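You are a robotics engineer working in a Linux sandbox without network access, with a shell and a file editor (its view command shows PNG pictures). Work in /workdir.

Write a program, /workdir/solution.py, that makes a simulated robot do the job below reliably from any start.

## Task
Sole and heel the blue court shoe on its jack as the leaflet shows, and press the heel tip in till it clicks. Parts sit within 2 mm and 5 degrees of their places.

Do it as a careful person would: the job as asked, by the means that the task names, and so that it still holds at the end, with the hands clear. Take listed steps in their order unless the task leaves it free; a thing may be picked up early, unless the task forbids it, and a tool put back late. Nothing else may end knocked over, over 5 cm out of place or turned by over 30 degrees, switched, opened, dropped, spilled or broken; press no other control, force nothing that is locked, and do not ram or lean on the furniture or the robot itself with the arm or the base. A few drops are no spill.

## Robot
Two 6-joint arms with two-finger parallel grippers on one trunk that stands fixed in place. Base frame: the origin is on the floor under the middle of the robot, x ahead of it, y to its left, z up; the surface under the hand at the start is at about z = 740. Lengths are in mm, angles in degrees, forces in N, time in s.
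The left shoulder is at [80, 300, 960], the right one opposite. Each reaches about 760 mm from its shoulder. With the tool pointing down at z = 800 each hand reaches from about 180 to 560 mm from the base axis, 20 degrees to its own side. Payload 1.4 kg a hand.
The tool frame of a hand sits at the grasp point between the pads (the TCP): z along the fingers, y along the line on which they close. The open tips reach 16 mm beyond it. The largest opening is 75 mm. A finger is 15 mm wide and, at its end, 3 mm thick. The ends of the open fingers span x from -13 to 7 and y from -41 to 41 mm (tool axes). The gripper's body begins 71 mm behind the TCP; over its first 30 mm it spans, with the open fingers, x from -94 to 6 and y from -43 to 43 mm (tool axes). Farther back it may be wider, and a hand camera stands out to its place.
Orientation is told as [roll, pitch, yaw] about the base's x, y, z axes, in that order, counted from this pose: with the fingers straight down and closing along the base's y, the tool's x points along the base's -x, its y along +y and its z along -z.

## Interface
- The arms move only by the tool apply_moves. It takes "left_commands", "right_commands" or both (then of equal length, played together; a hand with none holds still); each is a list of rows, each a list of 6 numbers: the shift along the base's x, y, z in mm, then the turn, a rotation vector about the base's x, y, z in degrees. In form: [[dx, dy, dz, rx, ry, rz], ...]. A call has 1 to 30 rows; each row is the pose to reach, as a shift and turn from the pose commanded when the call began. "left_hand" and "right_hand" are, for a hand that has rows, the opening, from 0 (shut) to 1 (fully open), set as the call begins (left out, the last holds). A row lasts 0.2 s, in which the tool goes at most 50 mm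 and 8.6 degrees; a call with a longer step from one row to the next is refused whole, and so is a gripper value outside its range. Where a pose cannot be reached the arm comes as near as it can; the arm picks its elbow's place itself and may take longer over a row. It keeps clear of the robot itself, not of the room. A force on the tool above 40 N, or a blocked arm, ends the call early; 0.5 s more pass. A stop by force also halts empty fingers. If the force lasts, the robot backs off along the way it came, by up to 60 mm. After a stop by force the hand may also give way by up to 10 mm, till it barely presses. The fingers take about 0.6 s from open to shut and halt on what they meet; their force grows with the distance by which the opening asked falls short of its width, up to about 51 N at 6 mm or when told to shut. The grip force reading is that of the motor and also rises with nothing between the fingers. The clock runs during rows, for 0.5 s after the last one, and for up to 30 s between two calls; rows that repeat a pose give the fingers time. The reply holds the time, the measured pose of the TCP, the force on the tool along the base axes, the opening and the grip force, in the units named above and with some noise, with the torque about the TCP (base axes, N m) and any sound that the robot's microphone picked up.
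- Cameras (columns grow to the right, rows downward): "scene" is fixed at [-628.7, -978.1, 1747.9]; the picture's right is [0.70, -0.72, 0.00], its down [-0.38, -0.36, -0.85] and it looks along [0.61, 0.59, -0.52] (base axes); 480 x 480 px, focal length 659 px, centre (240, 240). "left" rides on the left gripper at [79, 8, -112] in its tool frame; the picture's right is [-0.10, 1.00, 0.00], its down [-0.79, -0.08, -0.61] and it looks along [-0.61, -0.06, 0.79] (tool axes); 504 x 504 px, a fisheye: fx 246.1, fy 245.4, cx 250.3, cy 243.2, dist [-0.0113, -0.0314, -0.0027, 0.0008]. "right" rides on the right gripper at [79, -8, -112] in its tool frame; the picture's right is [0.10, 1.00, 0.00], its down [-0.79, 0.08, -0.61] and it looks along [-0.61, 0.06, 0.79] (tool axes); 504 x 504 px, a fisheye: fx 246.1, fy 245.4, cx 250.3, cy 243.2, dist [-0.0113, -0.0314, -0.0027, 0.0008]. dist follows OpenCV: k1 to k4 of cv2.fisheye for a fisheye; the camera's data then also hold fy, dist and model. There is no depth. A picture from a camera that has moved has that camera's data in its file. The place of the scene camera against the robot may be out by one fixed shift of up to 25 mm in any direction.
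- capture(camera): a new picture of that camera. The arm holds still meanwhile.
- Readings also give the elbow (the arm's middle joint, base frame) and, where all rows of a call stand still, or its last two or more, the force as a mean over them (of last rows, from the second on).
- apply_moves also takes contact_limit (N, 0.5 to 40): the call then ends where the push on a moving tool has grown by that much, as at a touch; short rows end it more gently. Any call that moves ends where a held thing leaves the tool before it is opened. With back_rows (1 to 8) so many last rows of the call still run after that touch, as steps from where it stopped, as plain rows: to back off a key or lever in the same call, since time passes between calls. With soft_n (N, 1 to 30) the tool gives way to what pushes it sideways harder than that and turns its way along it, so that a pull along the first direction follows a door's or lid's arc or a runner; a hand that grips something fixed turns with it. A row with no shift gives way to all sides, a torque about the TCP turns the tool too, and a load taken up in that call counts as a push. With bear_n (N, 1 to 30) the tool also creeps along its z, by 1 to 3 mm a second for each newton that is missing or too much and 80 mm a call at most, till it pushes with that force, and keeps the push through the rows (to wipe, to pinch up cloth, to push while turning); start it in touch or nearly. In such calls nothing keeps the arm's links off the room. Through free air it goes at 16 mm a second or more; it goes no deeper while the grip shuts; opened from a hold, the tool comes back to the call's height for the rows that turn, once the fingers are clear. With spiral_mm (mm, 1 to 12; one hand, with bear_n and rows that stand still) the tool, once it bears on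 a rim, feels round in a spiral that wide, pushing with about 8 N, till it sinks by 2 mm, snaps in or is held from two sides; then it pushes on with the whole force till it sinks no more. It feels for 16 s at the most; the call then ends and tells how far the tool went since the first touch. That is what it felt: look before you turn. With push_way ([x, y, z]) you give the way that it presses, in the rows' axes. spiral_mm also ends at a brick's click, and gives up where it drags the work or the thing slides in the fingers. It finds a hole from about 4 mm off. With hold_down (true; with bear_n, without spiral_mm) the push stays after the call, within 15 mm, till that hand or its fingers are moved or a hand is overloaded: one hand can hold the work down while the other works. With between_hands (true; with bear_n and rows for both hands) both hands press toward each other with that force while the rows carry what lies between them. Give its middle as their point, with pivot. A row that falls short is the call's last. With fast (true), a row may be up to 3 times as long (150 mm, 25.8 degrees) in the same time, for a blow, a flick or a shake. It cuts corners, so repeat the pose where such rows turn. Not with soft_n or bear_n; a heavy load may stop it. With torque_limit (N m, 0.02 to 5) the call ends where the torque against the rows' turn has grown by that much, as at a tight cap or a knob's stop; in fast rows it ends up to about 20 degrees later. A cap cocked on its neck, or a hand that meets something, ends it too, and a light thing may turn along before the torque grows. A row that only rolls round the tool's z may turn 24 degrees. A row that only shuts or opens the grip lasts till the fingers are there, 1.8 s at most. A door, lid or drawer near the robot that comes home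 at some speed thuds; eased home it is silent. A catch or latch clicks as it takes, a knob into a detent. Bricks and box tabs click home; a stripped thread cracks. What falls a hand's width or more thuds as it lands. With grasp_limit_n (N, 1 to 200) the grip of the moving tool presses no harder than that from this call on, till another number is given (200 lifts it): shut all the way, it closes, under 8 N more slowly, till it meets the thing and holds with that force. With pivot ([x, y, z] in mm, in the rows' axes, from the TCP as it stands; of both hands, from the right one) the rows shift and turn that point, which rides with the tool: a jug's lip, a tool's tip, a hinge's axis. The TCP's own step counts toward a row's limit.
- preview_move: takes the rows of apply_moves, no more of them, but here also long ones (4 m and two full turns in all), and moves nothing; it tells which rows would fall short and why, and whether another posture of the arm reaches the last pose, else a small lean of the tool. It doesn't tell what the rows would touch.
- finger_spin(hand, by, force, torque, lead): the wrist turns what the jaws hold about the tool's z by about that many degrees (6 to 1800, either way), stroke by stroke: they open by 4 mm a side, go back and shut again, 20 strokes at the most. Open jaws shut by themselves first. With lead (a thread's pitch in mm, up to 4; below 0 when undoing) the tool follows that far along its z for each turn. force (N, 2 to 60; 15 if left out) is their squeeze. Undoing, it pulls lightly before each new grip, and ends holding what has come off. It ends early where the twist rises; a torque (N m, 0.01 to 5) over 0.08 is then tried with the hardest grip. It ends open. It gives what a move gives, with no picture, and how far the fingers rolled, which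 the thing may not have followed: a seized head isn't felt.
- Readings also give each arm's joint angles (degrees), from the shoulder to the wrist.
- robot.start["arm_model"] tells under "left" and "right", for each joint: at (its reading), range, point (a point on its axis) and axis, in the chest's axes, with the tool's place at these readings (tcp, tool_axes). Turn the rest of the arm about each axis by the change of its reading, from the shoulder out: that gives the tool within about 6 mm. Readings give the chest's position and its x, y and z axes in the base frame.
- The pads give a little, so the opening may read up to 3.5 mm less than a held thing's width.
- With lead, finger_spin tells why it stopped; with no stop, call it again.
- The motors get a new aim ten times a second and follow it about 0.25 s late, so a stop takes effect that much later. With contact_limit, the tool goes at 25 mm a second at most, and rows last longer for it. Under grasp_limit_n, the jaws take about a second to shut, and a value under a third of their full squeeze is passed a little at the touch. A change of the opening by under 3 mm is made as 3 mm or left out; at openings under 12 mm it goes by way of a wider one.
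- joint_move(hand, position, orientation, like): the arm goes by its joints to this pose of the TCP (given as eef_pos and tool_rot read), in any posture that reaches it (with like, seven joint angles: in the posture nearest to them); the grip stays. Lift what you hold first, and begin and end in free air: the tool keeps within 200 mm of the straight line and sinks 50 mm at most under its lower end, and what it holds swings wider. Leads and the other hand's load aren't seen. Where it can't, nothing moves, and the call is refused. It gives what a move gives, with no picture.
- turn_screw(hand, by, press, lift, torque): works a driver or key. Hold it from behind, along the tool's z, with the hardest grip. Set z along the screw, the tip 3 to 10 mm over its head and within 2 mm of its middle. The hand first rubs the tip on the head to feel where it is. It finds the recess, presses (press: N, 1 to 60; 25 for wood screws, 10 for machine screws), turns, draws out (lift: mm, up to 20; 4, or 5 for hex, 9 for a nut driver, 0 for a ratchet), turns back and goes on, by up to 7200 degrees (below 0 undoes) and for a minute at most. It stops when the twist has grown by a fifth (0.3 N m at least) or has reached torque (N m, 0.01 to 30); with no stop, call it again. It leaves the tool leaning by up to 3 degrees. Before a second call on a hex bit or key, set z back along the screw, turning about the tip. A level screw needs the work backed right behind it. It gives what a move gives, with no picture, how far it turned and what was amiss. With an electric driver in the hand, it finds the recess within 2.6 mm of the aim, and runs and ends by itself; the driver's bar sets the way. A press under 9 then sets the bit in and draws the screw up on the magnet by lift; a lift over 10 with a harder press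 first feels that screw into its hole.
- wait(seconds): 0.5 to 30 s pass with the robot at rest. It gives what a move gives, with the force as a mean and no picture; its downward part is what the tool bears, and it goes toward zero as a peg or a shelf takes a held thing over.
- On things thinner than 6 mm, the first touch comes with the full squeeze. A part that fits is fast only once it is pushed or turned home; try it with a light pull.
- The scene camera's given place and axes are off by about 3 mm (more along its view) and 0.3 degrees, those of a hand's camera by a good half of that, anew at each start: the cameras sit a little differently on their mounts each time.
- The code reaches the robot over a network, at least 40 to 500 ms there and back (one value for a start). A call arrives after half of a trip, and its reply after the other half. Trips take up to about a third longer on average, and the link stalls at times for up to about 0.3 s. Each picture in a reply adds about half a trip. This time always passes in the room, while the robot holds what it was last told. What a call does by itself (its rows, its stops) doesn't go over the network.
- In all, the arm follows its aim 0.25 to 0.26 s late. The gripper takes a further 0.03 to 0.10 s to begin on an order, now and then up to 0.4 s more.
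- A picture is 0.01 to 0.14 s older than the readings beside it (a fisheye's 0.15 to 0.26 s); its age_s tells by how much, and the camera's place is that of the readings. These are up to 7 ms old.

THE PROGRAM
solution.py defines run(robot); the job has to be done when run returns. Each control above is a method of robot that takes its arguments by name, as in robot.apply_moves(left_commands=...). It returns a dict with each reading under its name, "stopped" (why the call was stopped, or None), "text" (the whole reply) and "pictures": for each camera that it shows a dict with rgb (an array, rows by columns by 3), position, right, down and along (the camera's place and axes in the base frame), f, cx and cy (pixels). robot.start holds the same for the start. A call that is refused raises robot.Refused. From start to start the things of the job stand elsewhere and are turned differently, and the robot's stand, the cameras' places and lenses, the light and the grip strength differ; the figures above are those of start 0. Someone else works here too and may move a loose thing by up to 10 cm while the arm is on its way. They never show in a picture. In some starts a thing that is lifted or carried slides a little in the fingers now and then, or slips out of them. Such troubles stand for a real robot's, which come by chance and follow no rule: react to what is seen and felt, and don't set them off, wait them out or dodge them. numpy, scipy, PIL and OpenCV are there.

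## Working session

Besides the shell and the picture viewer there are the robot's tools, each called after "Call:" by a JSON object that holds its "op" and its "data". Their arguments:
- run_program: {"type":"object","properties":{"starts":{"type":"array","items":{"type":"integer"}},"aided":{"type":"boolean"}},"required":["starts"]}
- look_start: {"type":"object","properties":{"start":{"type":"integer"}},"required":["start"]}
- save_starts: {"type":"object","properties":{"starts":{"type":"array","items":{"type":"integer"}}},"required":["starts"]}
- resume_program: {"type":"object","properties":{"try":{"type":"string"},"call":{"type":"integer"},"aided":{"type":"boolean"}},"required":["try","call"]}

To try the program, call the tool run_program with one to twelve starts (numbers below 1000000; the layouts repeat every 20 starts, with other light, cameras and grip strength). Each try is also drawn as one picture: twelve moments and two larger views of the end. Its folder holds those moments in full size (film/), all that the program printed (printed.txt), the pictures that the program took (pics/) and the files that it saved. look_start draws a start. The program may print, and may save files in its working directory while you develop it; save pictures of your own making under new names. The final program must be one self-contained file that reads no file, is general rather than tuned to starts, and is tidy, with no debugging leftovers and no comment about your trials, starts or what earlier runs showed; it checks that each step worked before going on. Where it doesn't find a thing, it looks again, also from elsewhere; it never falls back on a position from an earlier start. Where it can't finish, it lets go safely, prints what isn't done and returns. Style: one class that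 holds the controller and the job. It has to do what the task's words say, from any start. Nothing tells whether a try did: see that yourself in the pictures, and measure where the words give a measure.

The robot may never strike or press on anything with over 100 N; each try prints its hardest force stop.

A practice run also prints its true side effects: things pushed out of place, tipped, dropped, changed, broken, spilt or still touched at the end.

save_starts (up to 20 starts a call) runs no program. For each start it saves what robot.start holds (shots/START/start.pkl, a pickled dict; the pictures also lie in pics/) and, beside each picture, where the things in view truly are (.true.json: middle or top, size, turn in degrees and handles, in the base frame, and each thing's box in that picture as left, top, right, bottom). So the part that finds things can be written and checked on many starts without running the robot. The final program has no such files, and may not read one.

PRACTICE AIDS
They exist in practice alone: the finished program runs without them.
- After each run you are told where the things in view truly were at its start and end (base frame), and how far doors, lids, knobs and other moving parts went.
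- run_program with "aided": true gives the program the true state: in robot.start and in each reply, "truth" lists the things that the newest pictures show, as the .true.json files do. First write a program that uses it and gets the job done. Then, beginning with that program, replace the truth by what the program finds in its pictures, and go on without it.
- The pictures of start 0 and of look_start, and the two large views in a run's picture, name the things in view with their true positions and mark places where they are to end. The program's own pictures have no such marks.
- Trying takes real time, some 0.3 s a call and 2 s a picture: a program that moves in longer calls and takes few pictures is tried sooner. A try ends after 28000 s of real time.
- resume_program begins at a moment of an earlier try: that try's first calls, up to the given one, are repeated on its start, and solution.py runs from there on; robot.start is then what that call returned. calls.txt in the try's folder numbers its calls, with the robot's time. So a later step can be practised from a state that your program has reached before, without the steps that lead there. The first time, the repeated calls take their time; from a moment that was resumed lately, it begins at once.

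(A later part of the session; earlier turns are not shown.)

```bash
cd /workdir; cat src/d_a_space.py src/d_b_grips.py src/e_c_find.py
```

```text
# ---------------------------------------------------------------- room taken up by the things and the hands

TABLE = 740
SEAT_HEIGHT = 844
BOXES = {  # x, y and z ranges in each thing's frame; for BENT things z counts from the arch
    'shoe': [(-214, -95, -43, 46, -45, 2.5), (-95, 28, -33, 31, -120, 2.5), (-205, -95, -26, 26, -150, 0),
             (-7, 7, -5, 5, 0, 42), (-185, -93, -6, 6, 0, 11)],
    'shank': [(-118, 13, -13, 12, 0, 2.5)],
    'cork': [(-198, -128, -27, 31, 39.5, 42)],
    'sole': [(-211, -95, -40, 43, 2.5, 6.5), (-95, 27, -32, 29, 2.5, 6.5)],
    'tread': [(-203, -130, -28, 32, 46, 49.5)],
    'heel': [(-30, 26, -28, 28, 6.5, 14), (-26, 22, -23, 23, 14, 24), (-22, 18, -19, 19, 24, 38.3)],
    'plate': [(-18, 17, -17.5, 17.5, 38.3, 41.3)],
    'tip': [(-18, 17, -17.5, 17.5, 41.8, 49.6), (-2, 2, -2, 2, 30, 42)],
    'holder': [(-11, 11, -11, 11, 25.8, 41.8)],
    'board': [(-120, 120, -78, 78, -20, 0), (-95, -41, 22, 58, 0, 10), (35, 89, 22, 58, 0, 10), (-15, 13, -59, -37, 0, 10)],
    'rest': [(-120, 120, -70, 70, -20, 0), (-110, -5, -70, 70, 0, 48)],
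    'leaflet': [(0, 150, -213, 235, -50, 315), (12, 150, 0, 700, -50, 315), (35, 150, -700, -309, -50, 315)],
    'trunk': [(-200, 180, -480, 480, 790, 856), (-200, 125, -480, 480, 0, 1020)],
    'bench': [(-900, 900, -900, 900, -99, 0), (-400, 400, 340, 900, 0, 45), (-400, 400, -900, -430, 0, 35),
              (320, 900, -900, 900, 0, 900)],
    'anything': [(-220, 220, -380, 380, -200, 0)]}
BENT = ('shoe', 'shank', 'sole')
FLOORS = ('bench', 'board', 'rest')
REACH = 16.1  # of the fingertips beyond the TCP
CAMERA = {hand: frame([79, 7.65 * s, -112.3], np.array([[-.0975 * s, .9952, 0], [-.7872, -.0771 * s, -.6118],
                                                        [-.6089, -.0597 * s, .791]]).T) for hand, s in SIDE.items()}


def box_distance(name, T, points):
    p = carry(inverse(T), points.reshape(-1, 3))
    if name in BENT:
        p[:, 2] -= arch(p[:, 0])
    nearest = np.full(len(p), np.inf)
    for box in np.reshape(BOXES[name], (-1, 3, 2)):
        d = np.maximum(box[:, 0] - p, p - box[:, 1])
        nearest = np.minimum(nearest, np.linalg.norm(np.maximum(d, 0), axis=1) + np.minimum(d.max(1), 0))
    return nearest.reshape(points.shape[:-1])


def finger_points(opening, count=3):
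    """Points along the edges of both fingers, for one opening or many."""
    rings = np.concatenate([finger_rings(0, side) for side in (1, -1)], 1)
    rings[2, :, 2] = REACH
    edges = np.r_[np.linspace(rings[0], rings[1], count)[:-1], np.linspace(rings[1], rings[2], count)]
    return (edges + np.multiply.outer(opening, np.repeat([Y, -Y], 4, 0) / 2)[..., None, :, :]).reshape(np.shape(opening) + (-1, 3))


def finger_distance(points, opening):
    """About how far points in the tool's frame lie from its fingers."""
    x, y, z = np.moveaxis(points, -1, 0)
    far, thick = (np.interp(z, FINGER[:, 0], FINGER[:, k]) for k in (2, 4))
    return np.max([z - REACH, x - 7, (far - x) * .75, opening / 2 - np.abs(y), np.abs(y) - opening / 2 - thick], 0)


def hand_balls(hand):
    body = [(x, y, -82, 17) for x in (-82, -44, -6) for y in (-31, 0, 31)]
    camera = [(*corner, 1) for corner in carry(CAMERA[hand], list(product((-10, 10), (-10, 10), (-21, -1))))]
    return np.array(body + camera + [(-44, 0, -120, 38), (86, 8.5 * SIDE[hand], -121.5, 11), (20, 0, -121, 9), (50, 0, -121, 9)])


def arm_balls(hand, q, riding):
    """Balls (centres, radii) that fill the arm at joint angles q, with those that ride on the tool."""
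    T, points, axes = arm_chain(hand, q)
    (elbow, wrist, knuckle), (across, _, inward) = np.moveaxis(points, -2, 0)[2:5], np.moveaxis(axes, -2, 0)[2:5]
    hump = elbow + 55 * np.cross(unit(wrist - elbow), across)
    forearm = [hump + t * (wrist - hump) for t in (.05, .3, .55, .8, 1)]
    motor = [knuckle + t * (wrist - knuckle) - 58 * inward for t in (.05, .5)]
    centres = np.concatenate([carry(T, riding[:, :3]), np.stack([elbow, *forearm, knuckle, *motor], -2)], -2)
    return centres, np.r_[riding[:, 3], 50, 48, 42, 42, 44, 45, 40, 42, 42]


def ball_distance(points, centres, radii):
    squares = (points ** 2).sum(-1)[..., None] - 2 * points @ centres.T + (centres ** 2).sum(-1)
    return (np.sqrt(np.maximum(squares, 0)) - radii).min(-1)


def arm_gap(first, second):
    """The distance between two arms, each given by its balls."""
    return (ball_distance(first[0], *second) - first[1]).min(-1)


# ---------------------------------------------------------------- ways to hold the parts

ROUND = ((-7, 0, 0), (0, 90, 2))
GRIPS = {  # how far the fingertips reach past the near face and the leeway in that; x, heading and cost of edges to grip
    'shank': (4.5, 1.5, ((-25, 0, 0), (-55, 6.5, 1), (-70, 2.5, 1), (-90, -3.4, 3))), 'cork': (5, 1.6, ((-149, -3, 0), (-172, -4, 8))),
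    'sole': (6.3, 1.7, ((-73, 1, 1), (-64, 2.5, 0), (-52, 6, 0), (-20, 0, 4))), 'tread': (3.7, 1, ((-154, -3, 0), (-177, -5, 8))),
    'heel': (9, 2.5, ROUND), 'plate': (3.4, .8, ROUND), 'tip': (5.5, 1.3, ROUND)}
GUIDES = {  # the points of a part that must meet the post or the pins, and the lifts at which they do
    'shank': ([(0, 0), PINS[2, :2]], (41.8, 8.7)), 'cork': (PINS[:2, :2], (11.3,)),
    'sole': ([(0, 0), PINS[0, :2]], (39.3, 8.8)), 'tread': (PINS[:2, :2], (4.8,)), 'heel': ([(-12, 0), (12, 0)], (35.3,)),
    'plate': ([(-12, 0), (12, 0)], (3.5,)), 'tip': ([(-8, 0), (8, 0)], (12,))}


def pointing(lean, band):
    """A tool pose that leans so, with the lowest band of its fingers centred on the origin and reaching down to it."""
    corners, usual = np.array([(6, 0, -11.4), (6.2, 0, REACH), (-5.4, 0, REACH), (-29.6, 0, -11.4)]), np.clip(lean, -45, 90)
    T = turn(Y, -usual) @ DOWN
    x, _, z = carry(T, np.linspace(corners[:-1], corners[1:], 60).reshape(-1, 3)).T
    low = x[z < z.min() + band]
    return turn(Y, usual - lean) @ frame([-(low.min() + low.max()) / 2, 0, -z.min()]) @ T


def grips_of(name):
    """Tool poses in a part's frame that pinch it by its edges, with the width between the fingers and a cost."""
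    (depth, _, places), body, grips = GRIPS[name], hand_balls('left'), []
    leans = np.r_[-85:-45:10, -45:20:5, 20:65:2.5, 65:91:5, 100:131:10]
    for (x, edges, cost), under, flip, lean in product(places, (0, 1), (0, 180), leans):
        slope = np.arctan2(arch(x - 1) - arch(x + 1), 2) / DEG
        site = frame([x, 0, FACES[name][1 - under] + arch(x)]) @ turn(Y, slope) @ turn(Z, edges + flip) @ turn(X, 180 * under)
        T = site @ frame(-depth * Z) @ pointing(lean, 2.5)
        u, v, w = carry(inverse(T), MESH[name].points).T
        across = v[(w < REACH) & (u < 6.2) & (u > -5.4 - .88 * (REACH - w))]
        if np.ptp(across) < 64 and (box_distance(name, np.eye(4), carry(T, body[:, :3])) > body[:, 3] + 4).all():
            grips.append((T @ frame(Y * (across.min() + across.max()) / 2), np.ptp(across), cost + ((lean - 5) / 25) ** 2))
    return Record(**dict(zip(('poses', 'widths', 'costs'), map(np.array, zip(*grips)))))


def rise(T):
    """The steepest way up in the plane of the fingers."""
    return unit(Z - T[..., 2, 1, None] * T[..., :3, 1])


def guide_points(name):
    points = ring(np.array(GUIDES[name][0], float), FACES[name][0] - TIP_PIN[1] * (name == 'tip'))
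    return points + np.outer(arch(points[:, 0]), Z)


HOLDS = {name: grips_of(name) for name in PARTS}

    # ------------------------------------------------------------ finding things

    def find_shoe(self):
        target = middle = np.array([450, 20, 865.])
        for hand, way in [('left', (.25, -.15, -1)), ('right', (.25, .15, -1)), ('left', (.5, -.5, -1)), ('right', (.5, .5, -1))] * 2:
            fit = self.view(hand, target, way, 290) and self.detect(self.views[-1:], 'shoe', middle, (190, 230), True)
            if fit and fit.score > .5:
                target = carry(fit.pose, MESH['shoe'].middle)
                fit = search(self.views[-1], 'shoe', fit.pose, doubt_about('shoe', fit.pose, 2, 2), self.random)
                if fit.quality > .7 and fit.points > 190:
                    break
            self.park(hand)
        else:
            raise RuntimeError('the shoe is not to be seen')
        level = frame([*fit.pose[:2, 3], SEAT_HEIGHT]) @ turn(Z, heading(fit.pose))
        self.put('shoe', level, doubt_about('shoe', level, [30, 30, .01], [.01, .01, 5]))
        self.trust_fit(self.views[-1], hand, 'shoe', fit, doubt_about('shoe', np.eye(4), .5, .3))
        del self.fixtures['anything']
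        self.place_fixtures()
        return hand

    def accept(self, name, fit):
        self.put(name, fit.pose, fit.doubt + doubt_about(name, fit.pose, 1, .7))

    def rest_level(self, name):
        """Where a thing is seen to lie level at the height of a known support, take that as exact."""
        T, middle = self.pose(name), MESH[name].middle
        for height in SUPPORTS[name]:
            if tilt(T) < 4 and abs(carry(T, middle)[2] - middle[2] - height) < 3:
                level = turn(Z, heading(T))
                level[:3, 3] = [*(carry(T, middle) - carry(level, middle))[:2], height]
                self.expect(name, level, [99, 99, .4], [.2, .2, 99])
                if height == SUPPORTS[name][0]:
                    self.homes.setdefault(name, self.pose(name))
                return

    def survey_side(self, hand):
        """Find the things on one side of the shoe."""
        s, homes = SIDE[hand], {name: home for name, home in HOMES.items() if home[0][1] * SIDE[hand] > 0}
        middle, self.views = np.mean([home[0] for home in homes.values()], 0), []
        for shift, way in (((0, 0, 0), (.2, 0, -1)), ((-40, 0, 0), (.5, .4 * s, -1)), ((30, 0, 0), (.4, -.5 * s, -1)),
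                           ((-30, 30 * s, 0), (0, -.2 * s, -1))):
            self.view(hand, carry(self.pose('shoe'), middle + shift), way, 210)
            for name, (place, reach, square) in homes.items():
                if name not in self.poses and len(self.views) > (0 if square else 2):
                    fit = self.detect(self.views, name, carry(self.pose('shoe'), place), reach, square)
                    if fit and fit.score > .58:
                        self.accept(name, fit)
        for name in homes:
            if name in self.poses:
                self.rest_level(name)

    def survey(self):
        """Find the shoe and the parts; seeing them from several sides also calibrates both arms."""
        for hand in SIDE:
            self.observe_fingers(prepare(self.robot.start['pictures'][hand]), hand)
        first = self.find_shoe()
        for hand in (first, OTHER[first]):
            for way, distance in (((.2, -.3 * SIDE[hand], -1), 250), ((.3, -SIDE[hand], -1), 200), ((1, -.2 * SIDE[hand], -1), 210)):
                self.view(hand, carry(self.pose('shoe'), [MESH['shoe'].middle[0], 0, 20]), way, distance)
            self.survey_side(hand)
            self.park(hand)
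        self.place_fixtures()

    def place_fixtures(self):
        """Place the bench and the cards by the shoe, and each stand by the things on it, or roughly till these are seen."""
        floor = TABLE - SEAT_HEIGHT
        for name, T in (('bench', frame([-90, 0, floor])), ('leaflet', frame([31, 0, floor]) @ turn(Y, 31)),
                        ('rest', frame([-90, 190, -35])), ('board', frame([-90, -170, -60]))):
            self.fixtures[name] = self.pose('shoe') @ T
        for stand, offsets in STANDS.items() if self.homes else ():
            places = [np.r_[carry(T, MESH[name].middle + offsets[name])[:2], heading(T)] for name, T in self.homes.items() if name in offsets]
            x, y, angle = np.median(places, 0) if places else (*self.fixtures[stand][:2, 3], 0)
            self.fixtures[stand] = frame([x, y, TABLE + 8]) @ turn(Z, angle)

    def look_round(self, place, ways, distance, obstacle, pose):
        """Take pictures of a place with the nearer hand, keeping clear of what may stand there."""
        hand = 'left' if place[1] > .7 * self.pose('shoe')[1, 3] else 'right'
        self.fixtures[obstacle] = pose
        try:
            self.make_way_for(hand)
            return hand if sum(self.view(hand, place, way * np.array([1, SIDE[hand], 1]), distance) for way in ways) else None
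        finally:
            del self.fixtures[obstacle]

    def recognise(self, name, guess, views):
        """The fit of a part near this guess, tried again while it is doubtful; None if it stays poor."""
        spot = carry(guess, MESH[name].middle)
        for _ in range(4):
            fit = self.identify(name, [(spot, views)], hints=[guess])
            guess = fit.pose
            if not .33 < fit.score < .6:
                break
        return fit if fit.score > .5 else None

    def confirm(self, name, guess):
        """Look closely from several sides where a part is thought to be. Tells whether it is there."""
        middle = carry(guess, MESH[name].middle)
        hand = self.look_round(middle, ((.1, 0, -1), (0, -.9, -1), (.9, 0, -1)), 110 + size_of(name) / 2.2, name, guess)
        fit = hand and self.recognise(name, guess, self.views[::-1][:4])
        if not fit:
            return False
        self.accept(name, fit)
        self.look(hand, name)
        self.rest_level(name)
        return True

    def find(self, name):
        """Look for a part where it last was, then round there, then all over the bench. Tells whether it was found."""
        shoe, guess, self.views = self.pose('shoe'), self.poses.pop(name, None), []
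        last = carry(shoe, HOMES[name][0]) if guess is None else carry(guess, MESH[name].middle)
        if guess is not None and self.distance(carry(guess, MESH[name].points), BOXES).min() < 12 and self.confirm(name, guess):
            return True
        tiles = carry(shoe, list(product((-170, -20), (-330, -190, -60, 60, 190, 330), (0,))))
        places = [np.r_[p[:2], TABLE + 13] for p in sorted([last, *tiles], key=lambda p: np.linalg.norm((p - last)[:2]))]
        for ways in (((.2, 0, -1), (.5, .5, -1), (.3, -.5, -1)), ((-.2, .2, -1), (.9, 0, -1), (0, -.9, -1))):
            blanks = []
            for place in places:
                self.views = []
                self.look_round(place, ways, 220, 'anything', frame([shoe[0, 3] - 90, shoe[1, 3], TABLE + 30]))
                for views in [self.views] * 2 * bool(self.views):
                    fit = self.detect(views, name, place, (125, 125), blanks=blanks)
                    if not fit or fit.score < .4:
                        break
                    if self.confirm(name, fit.pose):
                        return True
                    blanks.append(carry(fit.pose, MESH[name].middle))
        return False

    def find_in_hand(self, name):
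        """See afresh how a part sits in the fingers."""
        hand, self.views = self.holder_of[name], []
        for way in ((.2, SIDE[hand], -.3), (.7, SIDE[hand], -1)):
            self.view(OTHER[hand], self.middle(name), way, 130 + size_of(name) / 3)
        self.look(hand)
        fit = self.recognise(name, self.pose(name), self.views)
        if fit:
            self.accept(name, fit)
            self.hand_over(name, hand)
        self.inspect(name)
```

```bash
cd /workdir; cat src/e_a_state.py; cat /tmp/drop.py /tmp/z.py; cat devstate.py
```

```text
# ---------------------------------------------------------------- the controller and the job

ARM_ERRORS = np.array([  # what the readings do not show, as mean and spread; six numbers to a row
    [np.zeros(6), np.array([2, 2, 2, 2, 2, 2]) * DEG],  # the joints' zero points
    [np.array([0, .05, .07, .3, 1, 0]) * DEG, np.array([0, .05, .07, .3, .5, .3]) * DEG],  # their give under load
    [np.array([-.15, 0, 0, 0, 0, 0]) * DEG, np.array([.08, .05, .05, .05, .05, .05]) * DEG],  # their play
    [np.zeros(6), np.array([.07, .05, .06, .1, .12, .12]) * DEG],  # what changes from move to move
    [np.zeros(6), spread(4, .5)],  # the shoulder's place
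    [np.zeros(6), spread(1.5, .2)]])  # the camera's seat
HOMES = {  # where to look first, against the shoe: middle and reach, and whether the thing lies about square
    'sole': ((-95, 140, -62), (80, 70), True), 'shank': ((-65, 210, -64), (80, 70), True),
    'cork': ((-160, -105, -85), (60, 60), True), 'tread': ((-30, -105, -85), (60, 60), True),
    'plate': ((-95, -195, -85), (60, 60), True), 'holder': ((-170, -195, -88), (60, 60), True),
    'heel': ((-80, -200, -84), (170, 130), False), 'tip': ((-80, -200, -92), (170, 130), False)}
SUPPORTS = {  # heights of a part's origin when it lies level on its stand, the board or the bench
    'shank': (760,), 'sole': (757.5,), 'cork': (718.3, 708.6, 700.6), 'tread': (712.1, 702.1, 694.1), 'heel': (741.5, 733.5),
    'plate': (719.7, 709.7, 701.7), 'tip': (722.2,), 'holder': (722.2,)}
STANDS = {  # where the middle of each stand lies from those of the things on it
    'board': {'cork': (68, -40, 0), 'tread': (-62, -39, 0), 'plate': (1, 48, 0), 'holder': (78, 48, 0)},
    'rest': {'sole': (0, 24, 0), 'shank': (-40, -55, 0)}}
BOARD_SPOTS = ((-3, 40, 0), (74, -44, 0))
RAKE_GAP = 6  # between the fingertips and a part that they are about to rake
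FRICTION = np.array([.15, 1, .45, .2, .25, .3]) * DEG  # how far a joint's aim must lead it to start it
DRAG = np.array([.15, .65, .45, .2, .25, .3]) * DEG  # and how far it stops short
STIFFNESS = np.array([80, 80, 80, 10, 10, 10]) * 1000  # N mm for each radian that a joint trails its aim
PATIENCE, GRACE = 2000, 600  # seconds till no mishap is made good any more, and how much longer smooth work goes on


class Cobbler:
    """Keeps a joint estimate of the arms' errors and the things' poses, and does the job with it."""

    def __init__(self, robot):
        self.robot, self.reply = robot, robot.start
        self.random = np.random.default_rng(0)
        self.q = {hand: read_joints(hand, robot.start) for hand in SIDE}
        self.aim = dict(self.q)
        self.lag, self.bias = ({hand: np.zeros(6) for hand in SIDE} for _ in range(2))
        self.trust, self.adrift = dict.fromkeys(SIDE, 0), set(SIDE)
        self.opening = dict.fromkeys(SIDE, 75.)
        self.fixtures = {'bench': frame([450, 0, TABLE]), 'anything': frame([430, 0, 900]), 'trunk': np.eye(4),
                         'leaflet': frame([490, 0, TABLE]) @ turn(Y, 31)}
        self.poses, self.holder_of, self.homes = {}, {}, {}
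        self.views, self.attempts, self.detours, self.done = [], [], [], []
        self.lens, self.width, self.clicked = prepare(robot.start['pictures']['left']), 0, False
        self.slots = {'left': np.arange(36), 'right': np.arange(36, 72)}
        self.slots.update({name: 72 + 6 * i + np.arange(6) for i, name in enumerate(MESH)})
        self.state, spreads = (np.r_[np.tile(ARM_ERRORS[:, k].ravel(), 2), np.zeros(6 * len(MESH))] for k in (0, 1))
        self.doubt = np.diag(spreads ** 2)

    # ------------------------------------------------------------ the estimate

    def errors(self, hand, q):
        """How far the joints lie from these readings, the loads on them and the shoulder's true pose."""
        zero, give, play, wobble, stand, _ = self.state[self.slots[hand]].reshape(6, 6)
        load, shoulder = gravity_torques(*arm_chain(hand, q)), frame([60, 300 * SIDE[hand], 960])
        return zero + give * load + play * self.lag[hand] + wobble, load, shoulder @ screw(stand) @ inverse(shoulder)

    def tool(self, hand):
        """The true tool pose, and how its twist in the base frame depends on the state."""
        error, load, base = self.errors(hand, self.q[hand])
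        T, points, axes = arm_chain(hand, self.q[hand] + error)
        joints, slope = joint_twists(points, axes), np.zeros((6, len(self.state)))
        slope[:, self.slots[hand][:30]] = np.c_[joints, joints * load, joints * self.lag[hand], joints, adjoint(frame(points[0]))]
        return base @ T, slope

    def eye(self, hand):
        T, slope = self.tool(hand)
        seat = self.slots[hand][30:]
        T = T @ CAMERA[hand] @ screw(self.state[seat])
        slope[:, seat] = adjoint(T)
        return T, slope

    def locate(self, name):
        if name in SIDE:
            return self.tool(name)
        T, slope = self.tool(self.holder_of[name]) if name in self.holder_of else (np.eye(4), np.zeros((6, len(self.state))))
        T = T @ self.poses[name]
        slope[:, self.slots[name]] = adjoint(T)
        return T, slope

    def pose(self, name):
        return self.locate(name)[0]

    def middle(self, name):
        return carry(self.pose(name), MESH[name].middle)

    def relation(self, origin, name):
        """A thing's pose in a frame (given with its slope), and the slope of its own twist."""
        T, slope = self.locate(name)
        return inverse(origin[0]) @ T, adjoint(inverse(T)) @ (slope - origin[1])

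    def absorb(self, relation, pose, curvature, pull=np.zeros(6)):
        """Kalman update with a measurement of a relative pose."""
        total = np.zeros(len(self.state))
        for _ in range(3):
            T, slope = relation()
            gain = self.doubt @ slope.T @ np.linalg.inv(np.eye(6) + curvature @ slope @ self.doubt @ slope.T)
            step = gain @ (pull + curvature @ (twist_of(inverse(T) @ pose) + slope @ total)) - total
            total += step
            self.state[:72] += step[:72]
            for name in self.poses:
                self.poses[name] = self.poses[name] @ screw(step[self.slots[name]])
        self.doubt -= gain @ curvature @ slope @ self.doubt
        self.doubt = (self.doubt + self.doubt.T) / 2

    def loosen(self, name, shift, degrees):
        """Allow for a thing having moved by about so much along and about its own axes."""
        self.doubt[np.ix_(self.slots[name], self.slots[name])] += doubt_about(name, np.eye(4), shift, degrees)

    def put(self, name, pose, doubt):
        i = self.slots[name]
        self.poses[name] = pose
        self.holder_of.pop(name, None)
        self.doubt[i] = self.doubt[:, i] = 0
        self.doubt[np.ix_(i, i)] = doubt

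    def hand_over(self, name, hand):
        """From now on the thing rides with this hand, or (None) with the bench."""
        origin = self.tool(hand) if hand else (np.eye(4), 0)
        self.poses[name], slope = self.relation(origin, name)
        self.holder_of.pop(name, None)
        if hand:
            self.holder_of[name] = hand
        change = np.eye(len(self.state))
        change[self.slots[name]] = slope
        self.doubt = change @ self.doubt @ change.T

    def expect(self, name, pose, shift, degrees, origin=None):
        """Take in that a thing lies about so, in the base frame or in that of another thing."""
        self.absorb(lambda: self.relation(self.locate(origin) if origin else (np.eye(4), 0), name), pose,
                    np.linalg.inv(doubt_about(name, pose, shift, degrees)))

    def note(self, reply):
        """Take in the readings after a move."""
        self.reply = reply
        self.clicked |= 'tip' in self.holder_of and any(sound in str(reply.get('heard')) for sound in ('snap', 'click'))
        for hand in SIDE:
            q, wobble = read_joints(hand, reply), self.slots[hand][18:24]
            way = np.abs(q - self.q[hand]).max()
            kept = np.exp(-way / .3) * (.8 if way > .06 * DEG else 1)
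            self.q[hand], self.opening[hand] = q, reply[hand + '_opening']
            self.lag[hand] = np.tanh(2 * (self.aim[hand] - q) / FRICTION)
            self.state[wobble] *= kept
            self.doubt[wobble] *= kept
            self.doubt[:, wobble] *= kept
            self.doubt[wobble, wobble] += (1 - kept ** 2) * ARM_ERRORS[3, 1] ** 2
        for name in self.holder_of:
            self.loosen(name, .08, .15)

    # ------------------------------------------------------------ seeing

    def stage(self, view, hand, tool=None):
        """Tell a view where its camera is (or would be, at that tool pose) and what may stand in its way."""
        tools = {h: tool if h == hand and tool is not None else self.pose(h) for h in SIDE}
        view.pose = tools[hand] @ CAMERA[hand] @ screw(self.state[self.slots[hand][30:]])
        to_eye = inverse(view.pose)
        view.solids = {name: carry(to_eye @ self.pose(name), MESH[name].triangles) for name in self.poses}
        view.solids.update({h: carry(to_eye @ tools[h], finger_mesh(self.opening[h]).triangles) for h in SIDE})
        if 'shoe' in self.poses:
            corners = carry(to_eye @ self.fixtures['leaflet'], [(0, -215, 0), (0, 215, 0), (0, 215, 310), (0, -215, 310)])
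            view.solids['leaflet'] = corners[[(0, 1, 2), (0, 2, 3)], :]
        centres, radii = arm_balls(OTHER[hand], self.true_joints(OTHER[hand]), hand_balls(OTHER[hand]))
        view.balls = np.c_[carry(to_eye, centres), radii]

    def observe(self, view, hand, name, loose=False):
        """Fit a thing where it is expected in a new picture, or near there if it is loose. A poor fit is not used."""
        T, slope = self.relation(self.eye(hand), name)
        pose, floor = view.pose @ T, doubt_about(name, np.eye(4), .12, 25 / size_of(name))
        depth = carry(T, MESH[name].middle) @ T[:3, :3] * .5 / size_of(name)
        floor[:3, :3] += np.outer(depth, depth)
        doubt = slope @ self.doubt @ slope.T + floor
        fit = search(view, name, pose, doubt, self.random, 2)
        gain, per_degree, per_mm = (.26, 0, 0) if self.holder_of.get(name) == OTHER[hand] else (.09, .012, .022)
        for shift, degrees in ((1, 2), (3, 7)):
            if loose and fit.points > 12 and fit.quality + gain < .97:
                again = search(view, name, pose, doubt + doubt_about(name, np.eye(4), shift, degrees), self.random, 2)
                jump = inverse(pose) @ again.pose
                nearer = (carry(jump, MESH[name].middle) - MESH[name].middle) @ unit(depth)
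                better = fit.quality + gain + min(.25, per_degree * np.linalg.norm(rotation_vector(jump)) + per_mm * abs(nearer))
                if again.quality > max(.55, better) and again.points > .7 * fit.points:
                    fit = again
                    self.loosen(name, shift, degrees)
        fit.good = fit.points > 12 and fit.quality > .5
        if fit.good:
            self.trust_fit(view, hand, name, fit, floor)
        return fit

    def trust_fit(self, view, hand, name, fit, floor):
        soften = np.linalg.inv(np.eye(6) + fit.curvature @ floor)
        self.absorb(lambda: self.relation(self.eye(hand), name), inverse(view.pose) @ fit.pose, soften @ fit.curvature, soften @ fit.pull)
        self.stage(view, hand)

    def observe_fingers(self, view, hand):
        """Learn how the camera sits from where it shows its own fingers."""
        self.stage(view, hand)
        T, slope = self.relation(self.eye(hand), hand)
        fit = refine([view], hand, finger_mesh(self.opening[hand]), view.pose @ T, slope @ self.doubt @ slope.T, (4, 3, 2, 1.5, 1))
        if fit.quality > .5:
            self.trust_fit(view, hand, hand, fit, np.diag(spread(.25, .2) ** 2))

    def judge(self, views, name, pose):
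        """Fit a guess to the pictures. It is marked down if it sinks into something or sits in an unlikely way."""
        fit = weigh(views, name, pose)
        points = carry(fit.pose, MESH[name].points)
        body = np.r_[[carry(fit.pose, core_of(name))], points[MESH[name].kind != PLAIN]]
        gaps = {other: box_distance(other, self.pose(other), body) for other in self.poses if other != name}
        sunk = -min([points[:, 2].min() - TABLE] + [gap.min() + 2 for gap in gaps.values()])
        fit.score -= .02 * max(0, sunk - 3) + .3 * any(gap[0] < -.9 for other, gap in gaps.items() if other in PARTS)
        if name in self.holder_of:
            fit.score -= .06 * (np.linalg.norm(rotation_vector(inverse(self.pose(name)) @ fit.pose)) > 60)
        elif name != 'shoe':
            perched = points[:, 2].min() > SEAT_HEIGHT - 20 and np.linalg.norm(self.pose('shoe')[:3, 3] - fit.pose[:3, 3]) > 15
            fit.score -= .08 * perched + .04 * (np.linalg.norm(stance_turns(name, fit.pose), axis=1).min() > 10 * DEG)
        fit.rank = (fit.score - .35) * fit.points ** .4
        return fit

    def identify(self, name, spots, square=False, hints=()):
        """The best fit of a thing near one of these spots, each given with the pictures that show it best."""
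        guesses = [(score - .02 * k - .04 * j, pose, views[:4]) for j, (spot, views) in enumerate(spots) for k, (score, pose) in
                   enumerate(anneal(views[:3], name, spot, trial_turns(name, square, self.random), self.random)[:6])]
        guesses = sorted(guesses, key=lambda guess: -guess[0])[:4 if square else 10]
        fits = [self.judge(views, name, pose) for _, pose, views in guesses] + [self.judge(spots[0][1], name, T) for T in hints]
        for kind, count in (('laid', 3), ('shaken', 1)) if square else (('laid', 10), ('shaken', 4), ('turned', 1), ('shaken', 1)):
            fits.sort(key=lambda fit: -fit.rank)
            for k, fit in enumerate(fits[:count]):
                tried = [self.judge(fit.views, name, T) for T in variants(name, fit.pose, kind, self.random)]
                fits[k] = max([fit] + tried, key=lambda fit: fit.rank)
        return max(fits, key=lambda fit: fit.rank, default=None)

    def detect(self, views, name, middle, reach, square=False, blanks=()):
        """The best fit of a thing anywhere round this middle, on the bench or on the shoe, but not at the blanks."""
        for view, other in product(views, set(self.poses) - set(self.holder_of)):
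            view.solids[other] = carry(inverse(view.pose) @ self.poses[other], MESH[other].triangles)
        x, y = (np.arange(-r, r + 1, 3.) for r in reach)
        grid = middle + np.stack(np.broadcast_arrays(x[:, None], y, 0), -1)
        if 'shoe' in self.poses:
            along, across, _ = carry(inverse(self.pose('shoe')), grid.reshape(-1, 3)).T.reshape(3, len(x), -1)
            over = (np.abs(across) < 42) & (np.abs(along + 92) < 122)
            grid[over, 2] = SEAT_HEIGHT + 16 + arch(along[over])
        free = grid[..., 0] > 0
        for other in set(self.poses) - {name, 'shoe', *self.done}:
            free &= box_distance(other, self.pose(other), grid) > 5
        spots = [spot for spot in blobs(views, name, grid, free) if all(np.linalg.norm(spot[0] - blank) > 25 for blank in blanks)]
        return self.identify(name, spots[:4], square)

    def true_joints(self, hand):
        return arm_joints(hand, self.pose(hand))
import sys; sys.path.insert(0,'/workdir')
from devstate import *
from scipy.spatial import ConvexHull
RAIL={'cork':(-68,40,21,13),'tread':(62,39,21,13),'plate':(-1,-48,11,9)}
def dropped(c,name,dx,dy,yaw,flip=0):
    """resting pose of a flat part over its rails"""
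    B=c.fixtures['board']; x,y,a,b=RAIL[name]; m=MESH[name].middle
    L=turn(Z,yaw)@turn(X,180*flip)@frame(-m); h=-carry(L,MESH[name].points)[:,2].min()
    T=frame([x+dx,y+dy,10+h])@L
    over=np.array([np.sign(dx)*max(0,abs(dx)-a),np.sign(dy)*max(0,abs(dy)-b),0.])
    if np.linalg.norm(over)>0:
        u=unit(over); piv=np.array([x+dx,y+dy,10])-over
        for ang in np.arange(0,60,.5):
            R=frame(piv)@turn(np.cross(Z,u),ang)@frame(-piv)@T
            if carry(R,MESH[name].points)[:,2].min()<0: break
        T=R
    return B@T
def why(c,name,hand):
    g=HOLDS[name]; pose=c.pose(name); T=pose@g.poses
    q=arm_joints(hand,np.array([T,frame(45*rise(T))@T])); room=c.room(hand,q).min(0)
    body=c.free_space(*arm_balls(hand,q,hand_balls(hand))).min(0); fl,ot=c.finger_gaps(name,pose,g)
    ok=[(rise(T)[:,2]>.6)&(T[:,2,2]<0),room>2.5,body>5,ot>.5,fl>2-GRIPS[name][0]]
    cum=np.cumprod(ok,0).astype(bool)
    return [int(x.sum()) for x in cum], 'fl %.1f'%fl[cum[3]].max() if cum[3].any() else '', 'ot %.1f'%ot[cum[2]].max() if cum[2].any() else ''
def before(run,name):
    n=[int(l.split()[0]) for l in open(f'/workdir/runs/{run}/trace.txt') if f'MOUNT {name}' in l][0]; c=restore(run,n); c.attempts=[]; c.detours=[]; return c
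if __name__=='__main__':
    name=sys.argv[2]; c=before(sys.argv[1],name)
    for dx,dy,yaw in [(0,0,0),(0,-14,0),(0,-17,8),(0,-20,8),(0,-26,0),(0,14,0),(0,20,0),(0,26,-8),(-24,0,0),(24,0,10),(0,0,30),(0,0,60),(0,0,90),(0,-16,35)]:
        c.poses[name]=dropped(c,name,dx,dy,yaw); print(dx,dy,yaw,'tilt %.0f'%tilt(c.pose(name)),why(c,name,'right'),why(c,name,'left'))
import sys; sys.path.insert(0,'/tmp')
from drop import *
import cobbler
for run in ('022_start82','024_start138','024_start106','022_start83','027_start319'):
    c=before(run,'heel'); old=c.fixtures['leaflet']; c.place_fixtures(); print(run,f(c.pose('shoe')[:3,3],0),'leaflet moved',f(twist_of(inverse(old)@c.fixtures['leaflet'])/[1,1,1,DEG,DEG,DEG]))
    for x,y,h in ((104,-269,-174),(104,-269,0),(104,-269,90),(104,-269,45),(70,-265,-174),(70,-255,60),(40,-245,20),(45,-300,-60)):
        c.poses['heel']=frame(carry(c.pose('shoe'),[x,y,0])*[1,1,0]+[0,0,733.5])@turn(Z,h)
        c.fixtures['heel']=c.poses['heel']
        nv=[len(c.viewpoints('right',c.middle('heel'),np.array(w)*[1,-1,1],110+size_of('heel')/2.2,3)) for w in ((.1,0,-1),(.9,0,-1))]; del c.fixtures['heel']
        print('  ',x,y,h,why(c,'heel','right'),'views',nv)
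import sys; sys.path.insert(0,'/workdir')
from tracing import *
def restore(run,n=None):
    fs=sorted(glob.glob(f'/workdir/runs/{run}/state*.pk'),key=lambda p:int(p.split('state')[-1][:-3]))
    p=fs[-1] if n is None else f'/workdir/runs/{run}/state{n}.pk'
    c=Cobbler.__new__(Cobbler); c.__dict__.update(pickle.load(open(p,'rb'))); return c
```

```bash
cd /workdir; sed -i "s/'022_start82'/'021_start62'/; s/'022_start83'/'021_start63'/" /tmp/z.py; timeout 550 python3 /tmp/z.py
```

```text
021_start62 [562 74 844] leaflet moved [-2.1 4.5 -1.2 -0.7 -0.0 0.8]
   104 -269 -174 ([180, 17, 11, 11, 11], 'fl 21.8', 'ot 8.8') views [3, 3]
   104 -269 0 ([180, 18, 12, 12, 12], 'fl 21.8', 'ot 12.6') views [3, 3]
   104 -269 90 ([180, 18, 12, 12, 12], 'fl 21.8', 'ot 10.8') views [3, 3]
   104 -269 45 ([180, 26, 10, 2, 2], 'fl 21.9', 'ot 1.4') views [3, 3]
   70 -265 -174 ([180, 20, 14, 14, 14], 'fl 21.9', 'ot 20.0') views [3, 3]
   70 -255 60 ([180, 36, 23, 23, 23], 'fl 21.9', 'ot 21.1') views [3, 3]
   40 -245 20 ([180, 22, 17, 17, 17], 'fl 21.9', 'ot 17.9') views [3, 3]
   45 -300 -60 ([180, 53, 34, 34, 34], 'fl 21.8', 'ot 24.1') views [3, 3]Traceback (most recent call last):
  File "/tmp/z.py", line 5, in <module>
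    c=before(run,'heel'); old=c.fixtures['leaflet']; c.place_fixtures(); print(run,f(c.pose('shoe')[:3,3],0),'leaflet moved',f(twist_of(inverse(old)@c.fixtures['leaflet'])/[1,1,1,DEG,DEG,DEG]))
  File "/tmp/drop.py", line 26, in before
    n=[int(l.split()[0]) for l in open(f'/workdir/runs/{run}/trace.txt') if f'MOUNT {name}' in l][0]; c=restore(run,n); c.attempts=[]; c.detours=[]; return c
      ~~~~~~~~~~~~~~~~~~~~~~~~~~~~~~~~~~~~~~~~~~~~~~~~~~~~~~~~~~~~~~~~~~~~~~~~~~~~~~~~~~~~~~~~~~~^^^
IndexError: list index out of range
```

```bash
cd /workdir; cat src/e_b_motion.py
```

```text
    # ------------------------------------------------------------ keeping clear

    def obstacles(self):
        return {**self.fixtures, **{name: T for name, T in self.poses.items() if name not in self.holder_of}}

    def distance(self, points, names):
        return np.min([box_distance(name, T, points) for name, T in self.obstacles().items() if name in names], 0)

    def riding(self, hand):
        """Balls that ride on the tool: gripper, camera, fingers and what is held."""
        held = [carry(self.poses[name], MESH[name].points[::12]) for name, holder in self.holder_of.items() if holder == hand]
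        points = np.vstack([finger_points(self.opening[hand])] + held)
        return np.vstack([hand_balls(hand), np.c_[points, np.zeros(len(points))]])

    def arm(self, hand, T=None):
        """The balls that fill an arm as it stands, or as it would stand at a tool pose."""
        return arm_balls(hand, arm_joints(hand, self.pose(hand) if T is None else T), self.riding(hand))

    def free_space(self, centres, radii):
        """The least distance between an arm's balls and the things."""
        return (self.distance(centres, BOXES) - radii).min(-1)

    def clearance(self, hand, q):
        """The least distance between the arm and anything else, for each row of true joint angles."""
        balls = arm_balls(hand, q, self.riding(hand))
        return np.minimum(self.free_space(*balls), arm_gap(balls, self.arm(OTHER[hand])) - 8)

    def room(self, hand, q):
        """Degrees left to the nearest joint limit, for true joint angles."""
        return np.minimum(joint_room(q) + 1, joint_room(q + self.q[hand] - self.true_joints(hand)))

    def route(self, hand, goal):
        """Corners of a path in true joint angles that keeps clear of everything, or None."""
        ends = np.array([self.true_joints(hand), goal])
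        tight = self.clearance(hand, ends) - 3

        def free(a, b):
            path = np.linspace(a, b, 22)
            need = (tight + 35 * np.linalg.norm(path[..., None, :] - ends, axis=-1)).min(-1)
            return (self.clearance(hand, path) > np.minimum(need, 22)).all(0)

        def length(*corners):
            return sum(np.linalg.norm(b - a, axis=-1) for a, b in zip(corners, corners[1:]))

        if free(*ends):
            return [goal]
        lifted = arm_joints(hand, frame(np.outer([40, 80, 130], Z))[:, None] @ arm_chain(hand, ends)[0]).reshape(-1, 6)
        for scatter in (.15, .3, .45, .6):
            via = ends[0] + (goal - ends[0]) * self.random.uniform(0, 1, (300, 1))
            via = np.r_[lifted, via + scatter * (self.random.normal(size=(300, 6)) * [.6, 1, 1, 1, 1, 1] - [0, 1, 0, 0, 0, 0])]
            via = via[(self.room(hand, via) > 2) & (self.clearance(hand, via) > 25)]
            via = via[np.argsort(length(ends[0], via, goal))[:45]]
            if len(via):
                first, last = (free(end + 0 * via, via) for end in ends)
                if (first & last).any():
                    return [via[first & last][0], goal]
                for a, b in sorted(product(via[first], via[last]), key=lambda ab: length(ends[0], *ab, goal))[:40]:
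                    if free(a, b):
                        return [a, b, goal]
        return None

    # ------------------------------------------------------------ moving

    def readings_for(self, hand, T):
        """The joint readings at which the tool truly has this pose."""
        error, _, base = self.errors(hand, arm_joints(hand, T))
        return arm_joints(hand, inverse(base) @ T) - error

    def send(self, hand, aims, opening=None):
        """Command the arm through these joint angles, with more rows where a step is too long. Tells whether all ran."""
        corners, aims = [self.aim[hand]] + list(np.clip(aims, JOINT_LOW - JOINT_SPARE, JOINT_HIGH + JOINT_SPARE)), []
        for a, b in zip(corners, corners[1:]):
            T = arm_chain(hand, np.linspace(a, b, 9))[0]
            steps = max(np.linalg.norm(np.diff(T[:, :3, 3], axis=0), axis=1).max() / 40,
                        np.linalg.norm(rotation_vector(T[1:] @ inverse(T[:-1])), axis=1).max() / 7.5)
            aims += list(np.linspace(a, b, int(8 * steps) + 2)[1:])
        fingers = {} if opening is None else {hand + '_hand': float(np.clip(opening / 75, 0, 1))}
        for i in range(0, len(aims), 30):
            before, T = arm_chain(hand, self.aim[hand])[0], arm_chain(hand, np.array(aims[i:i + 30]))[0]
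            rows = np.c_[T[:, :3, 3] - before[:3, 3], rotation_vector(T @ inverse(before))].tolist()
            reply = self.robot.apply_moves(**{hand + '_commands': rows}, **fingers)
            self.aim[hand] = aims[i:i + 30][-1]
            self.note(reply)
            halted = reply['stopped'] or 'out of reach' in reply['text']
            if halted:
                self.aim[hand], self.trust[hand] = self.q[hand], 0
                self.adrift.add(hand)
                break
        self.check_grip()
        return not halted

    def anchor(self, hand):
        """After a stop the commanded pose is not known exactly; make it the one that is read."""
        position, orientation, like = (self.reply[hand + key] for key in ('_eef_pos', '_tool_rot', '_joint angles'))
        with suppress(self.robot.Refused):
            reply = self.robot.joint_move(hand=hand, position=position, orientation=orientation, like=like)
            self.aim[hand] = self.q[hand]
            self.adrift.discard(hand)
            self.note(reply)

    def check_grip(self):
        for name, hand in list(self.holder_of.items()):
            if self.opening[hand] < self.width - 7:
                self.hand_over(name, None)
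                raise RuntimeError('the %s has left the fingers' % name)

    def set_fingers(self, hand, opening):
        self.send(hand, [self.aim[hand]] * 2, opening)

    def try_travel(self, hand, goal, opening=None):
        """Go to a tool pose by a free way. Tells whether there was one."""
        if hand in self.adrift:
            self.anchor(hand)
        corners = self.route(hand, arm_joints(hand, goal))
        if corners is None:
            return False
        self.bias[hand], self.trust[hand] = np.zeros(6), 0
        ran = self.send(hand, np.repeat([self.readings_for(hand, arm_chain(hand, q)[0]) for q in corners], 2, 0), opening)
        if not ran or np.linalg.norm(self.pose(hand)[:3, 3] - goal[:3, 3]) > 28:
            self.adrift.add(hand)
            raise RuntimeError('the %s arm was stopped on its way (%s)' % (hand, self.reply['stopped'] or 'it fell short'))
        return True

    def travel(self, hand, goal, opening=None):
        if not self.try_travel(hand, goal, opening):
            raise RuntimeError('the %s hand finds no free way' % hand)

    def park(self, hand):
        """Take a hand out to its own side. Tells whether it is there."""
        goal = frame([330, 400 * SIDE[hand], 970]) @ turn(Y, -20) @ DOWN
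        opening = None if hand in self.holder_of.values() else 75
        return np.linalg.norm(self.pose(hand)[:3, 3] - goal[:3, 3]) < 30 or self.try_travel(hand, goal, opening)

    def make_way_for(self, hand):
        """Park the other hand; where that is hemmed in, this one withdraws first."""
        if not self.park(OTHER[hand]):
            self.park(hand)
            self.park(OTHER[hand])

    def slide(self, hand, goal, step=6):
        """Go straight to a nearby pose, with each joint's aim ahead of it by what its friction takes."""
        start = self.pose(hand)
        twist = twist_of(inverse(start) @ goal)
        shares = np.linspace(0, 1, int(np.linalg.norm(twist[:3]) / step) + 2)[1:-1]
        path = [self.readings_for(hand, T) for T in [start @ screw(twist * share) for share in shares] + [goal]]
        lead = DRAG * np.clip((path[-1] - self.q[hand]) / (.15 * DEG), -1, 1) + self.bias[hand] * (goal[2, 3] < start[2, 3])
        self.send(hand, [q + lead for q in path + path[-1:]])

    def back_off(self, hand, way):
        self.slide(hand, frame(way) @ self.pose(hand), 8)

    def glide(self, hand, goal, way=Z):
        """Hop back and come in on a pose so that every joint arrives moving, and learn by how much it misses."""
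        q, top = (self.readings_for(hand, frame(way * lift) @ goal) for lift in (0, 8))
        side = np.where(np.abs(top - q) > .25 * DEG, np.sign(top - q), -1)
        top = q + side * np.maximum(np.abs(top - q), .25 * DEG)
        aims = [top + side * FRICTION * 1.2] * 2 + [q + (top - q) * share - side * DRAG for share in (.8, .6, .4, .2, 0, 0, 0)]
        if not self.send(hand, np.array(aims) + self.bias[hand]):
            raise RuntimeError('the %s hand does not get there' % hand)
        self.trust[hand] += 1
        self.bias[hand] = np.clip(self.bias[hand] + (q - self.q[hand]) / min(self.trust[hand] + .5, 3.5), -2 * DEG, 2 * DEG)

    def settle(self, hand, goal, miss, way=Z):
        """Glide to the pose that goal() gives till miss() is under 1, asking a little less each time."""
        for k in range(10):
            self.glide(hand, goal(), way)
            if miss() < 1 + .06 * k:
                break

    # ------------------------------------------------------------ looking

    def look(self, hand, loose=None):
        """Take a picture and update all that is near. Tells whether the loose thing, which may have moved, was seen."""
        view, seen = prepare(self.robot.capture(camera=hand)['pictures'][hand]), False
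        self.stage(view, hand)
        for name in sorted(self.poses, key=lambda name: (name == loose, name != 'shoe', -len(MESH[name].points))):
            if name == loose or np.linalg.norm(self.middle(name) - view.pose[:3, 3]) < 320:
                self.loosen(name, .03, .02)
                seen = self.observe(view, hand, name, name == loose).good and name == loose
        self.views = self.views[-5:] + [view]
        return seen

    def inspect(self, name):
        """Look at a part with the cameras that are near it; one of them has to see it."""
        near = [hand for hand in SIDE if np.linalg.norm(self.pose(hand)[:3, 3] - self.middle(name)) < 230]
        if not any([self.look(hand, name) for hand in near]):
            raise RuntimeError('the %s is not seen where it was' % name)
        if name == 'tip' and not self.clicked:
            self.check_pin(self.views[-len(near):])

    def check_pin(self, views):
        """The tip looks much the same from both sides; turn its estimate over if the pin plainly shows on the other."""
        over = frame(core_of('tip')) @ turn(X, 180) @ frame(-core_of('tip'))
        here, there = (np.nan_to_num([pin_ridge(view, self.pose('tip') @ T) for view in views]).max() for T in (np.eye(4), over))
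        if there > .45 and here < .15:
            self.poses['tip'] = self.poses['tip'] @ over
            raise RuntimeError('the tip is the other way up')

    def viewpoints(self, hand, target, way, distance, count=1):
        """Tool poses from which the hand's camera sees the target along about this way, the best first."""
        n, draw = 10000, self.random.uniform
        T = turn(Z, draw(-120, 120, n)) @ turn(Y, draw(-70, 35, n)) @ turn(X, draw(-35, 35, n)) @ DOWN
        up, aside, far = draw(-.05, .6, n), draw(-.4, .4, n), distance * draw(.8, 1.9, n)
        ray = (T[:, :3, :3] @ unit(np.c_[-np.tan(up), aside, np.ones(n)])[..., None])[..., 0]
        T[:, :3, 3] = target - ray * far[:, None] - carry(T, CAMERA[hand][:3, 3])
        q = arm_joints(hand, T)
        cost = ((np.arccos(np.clip(ray @ unit(np.asarray(way, float)), -1, 1)) / (14 * DEG)) ** 2 + (5 * np.log(far / distance)) ** 2
                + ((up - .22) / .3) ** 2 + (aside / .3) ** 2 + np.abs(q - self.q[hand]).sum(1) * .5)
        order, good = np.argsort(cost), []
        order = order[self.room(hand, q[order]) > 3]
        for batch in np.array_split(order, len(order) // 150 + 1):
            sight = target - ray[batch, None] * np.linspace(40, far[batch] - 20, 8).T[..., None]
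            free = (ball_distance(sight, *self.arm(OTHER[hand])) > 5) & (self.distance(sight, ('shoe', 'leaflet')) > 2)
            good += list(T[batch[free.all(1) & (self.clearance(hand, q[batch]) > 24)]]) if len(batch) else []
            if len(good) >= count:
                break
        return good[:count]

    def view(self, hand, target, way, distance):
        """Look at a point from about this way. Tells whether the hand could get there."""
        reached = any(self.try_travel(hand, T, 75) for T in self.viewpoints(hand, np.asarray(target, float), way, distance, 3))
        if reached:
            self.look(hand)
        return reached

    def information(self, hand, T, name):
        """What a picture from this tool pose would tell about a thing's twist."""
        self.stage(self.lens, hand, T)
        edge = outline(self.lens, name, MESH[name], self.pose(name))
        A = (edge.normals[:, None] @ edge.slope)[:, 0]
        return A.T @ (A * edge.weight[:, None])

    def watch(self, name, base, sweep):
        """Bring the free hand's camera to where it best sees a held part meet its base, clear of the other's sweep."""
        holder = self.holder_of[name]
        hand, things = OTHER[holder], (name, base)
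        known = [self.information(holder, self.pose(holder), thing) + np.linalg.inv(doubt_about(thing, np.eye(4), 1, 1))
                 for thing in things]
        poses = [T for ahead, down in ((0, .4), (.5, .5), (0, 1), (.7, 1.2), (-.4, .7), (1, .3))
                 for T in self.viewpoints(hand, self.middle(name), [ahead, -SIDE[hand], -down], 130 + size_of(name) / 4, 2)
                 if all(arm_gap(self.arm(hand, T), self.arm(holder, pose)) > 28 for pose in sweep)]
        slopes = np.vstack([np.c_[np.eye(3), -skew(p)] for p in guide_points(name)])
        poses.sort(key=lambda T: sum(np.trace(slopes @ np.linalg.solve(before + self.information(hand, T, thing), slopes.T))
                                     for before, thing in zip(known, things)))
        return any(self.try_travel(hand, T, 75) for T in poses[:4])
```

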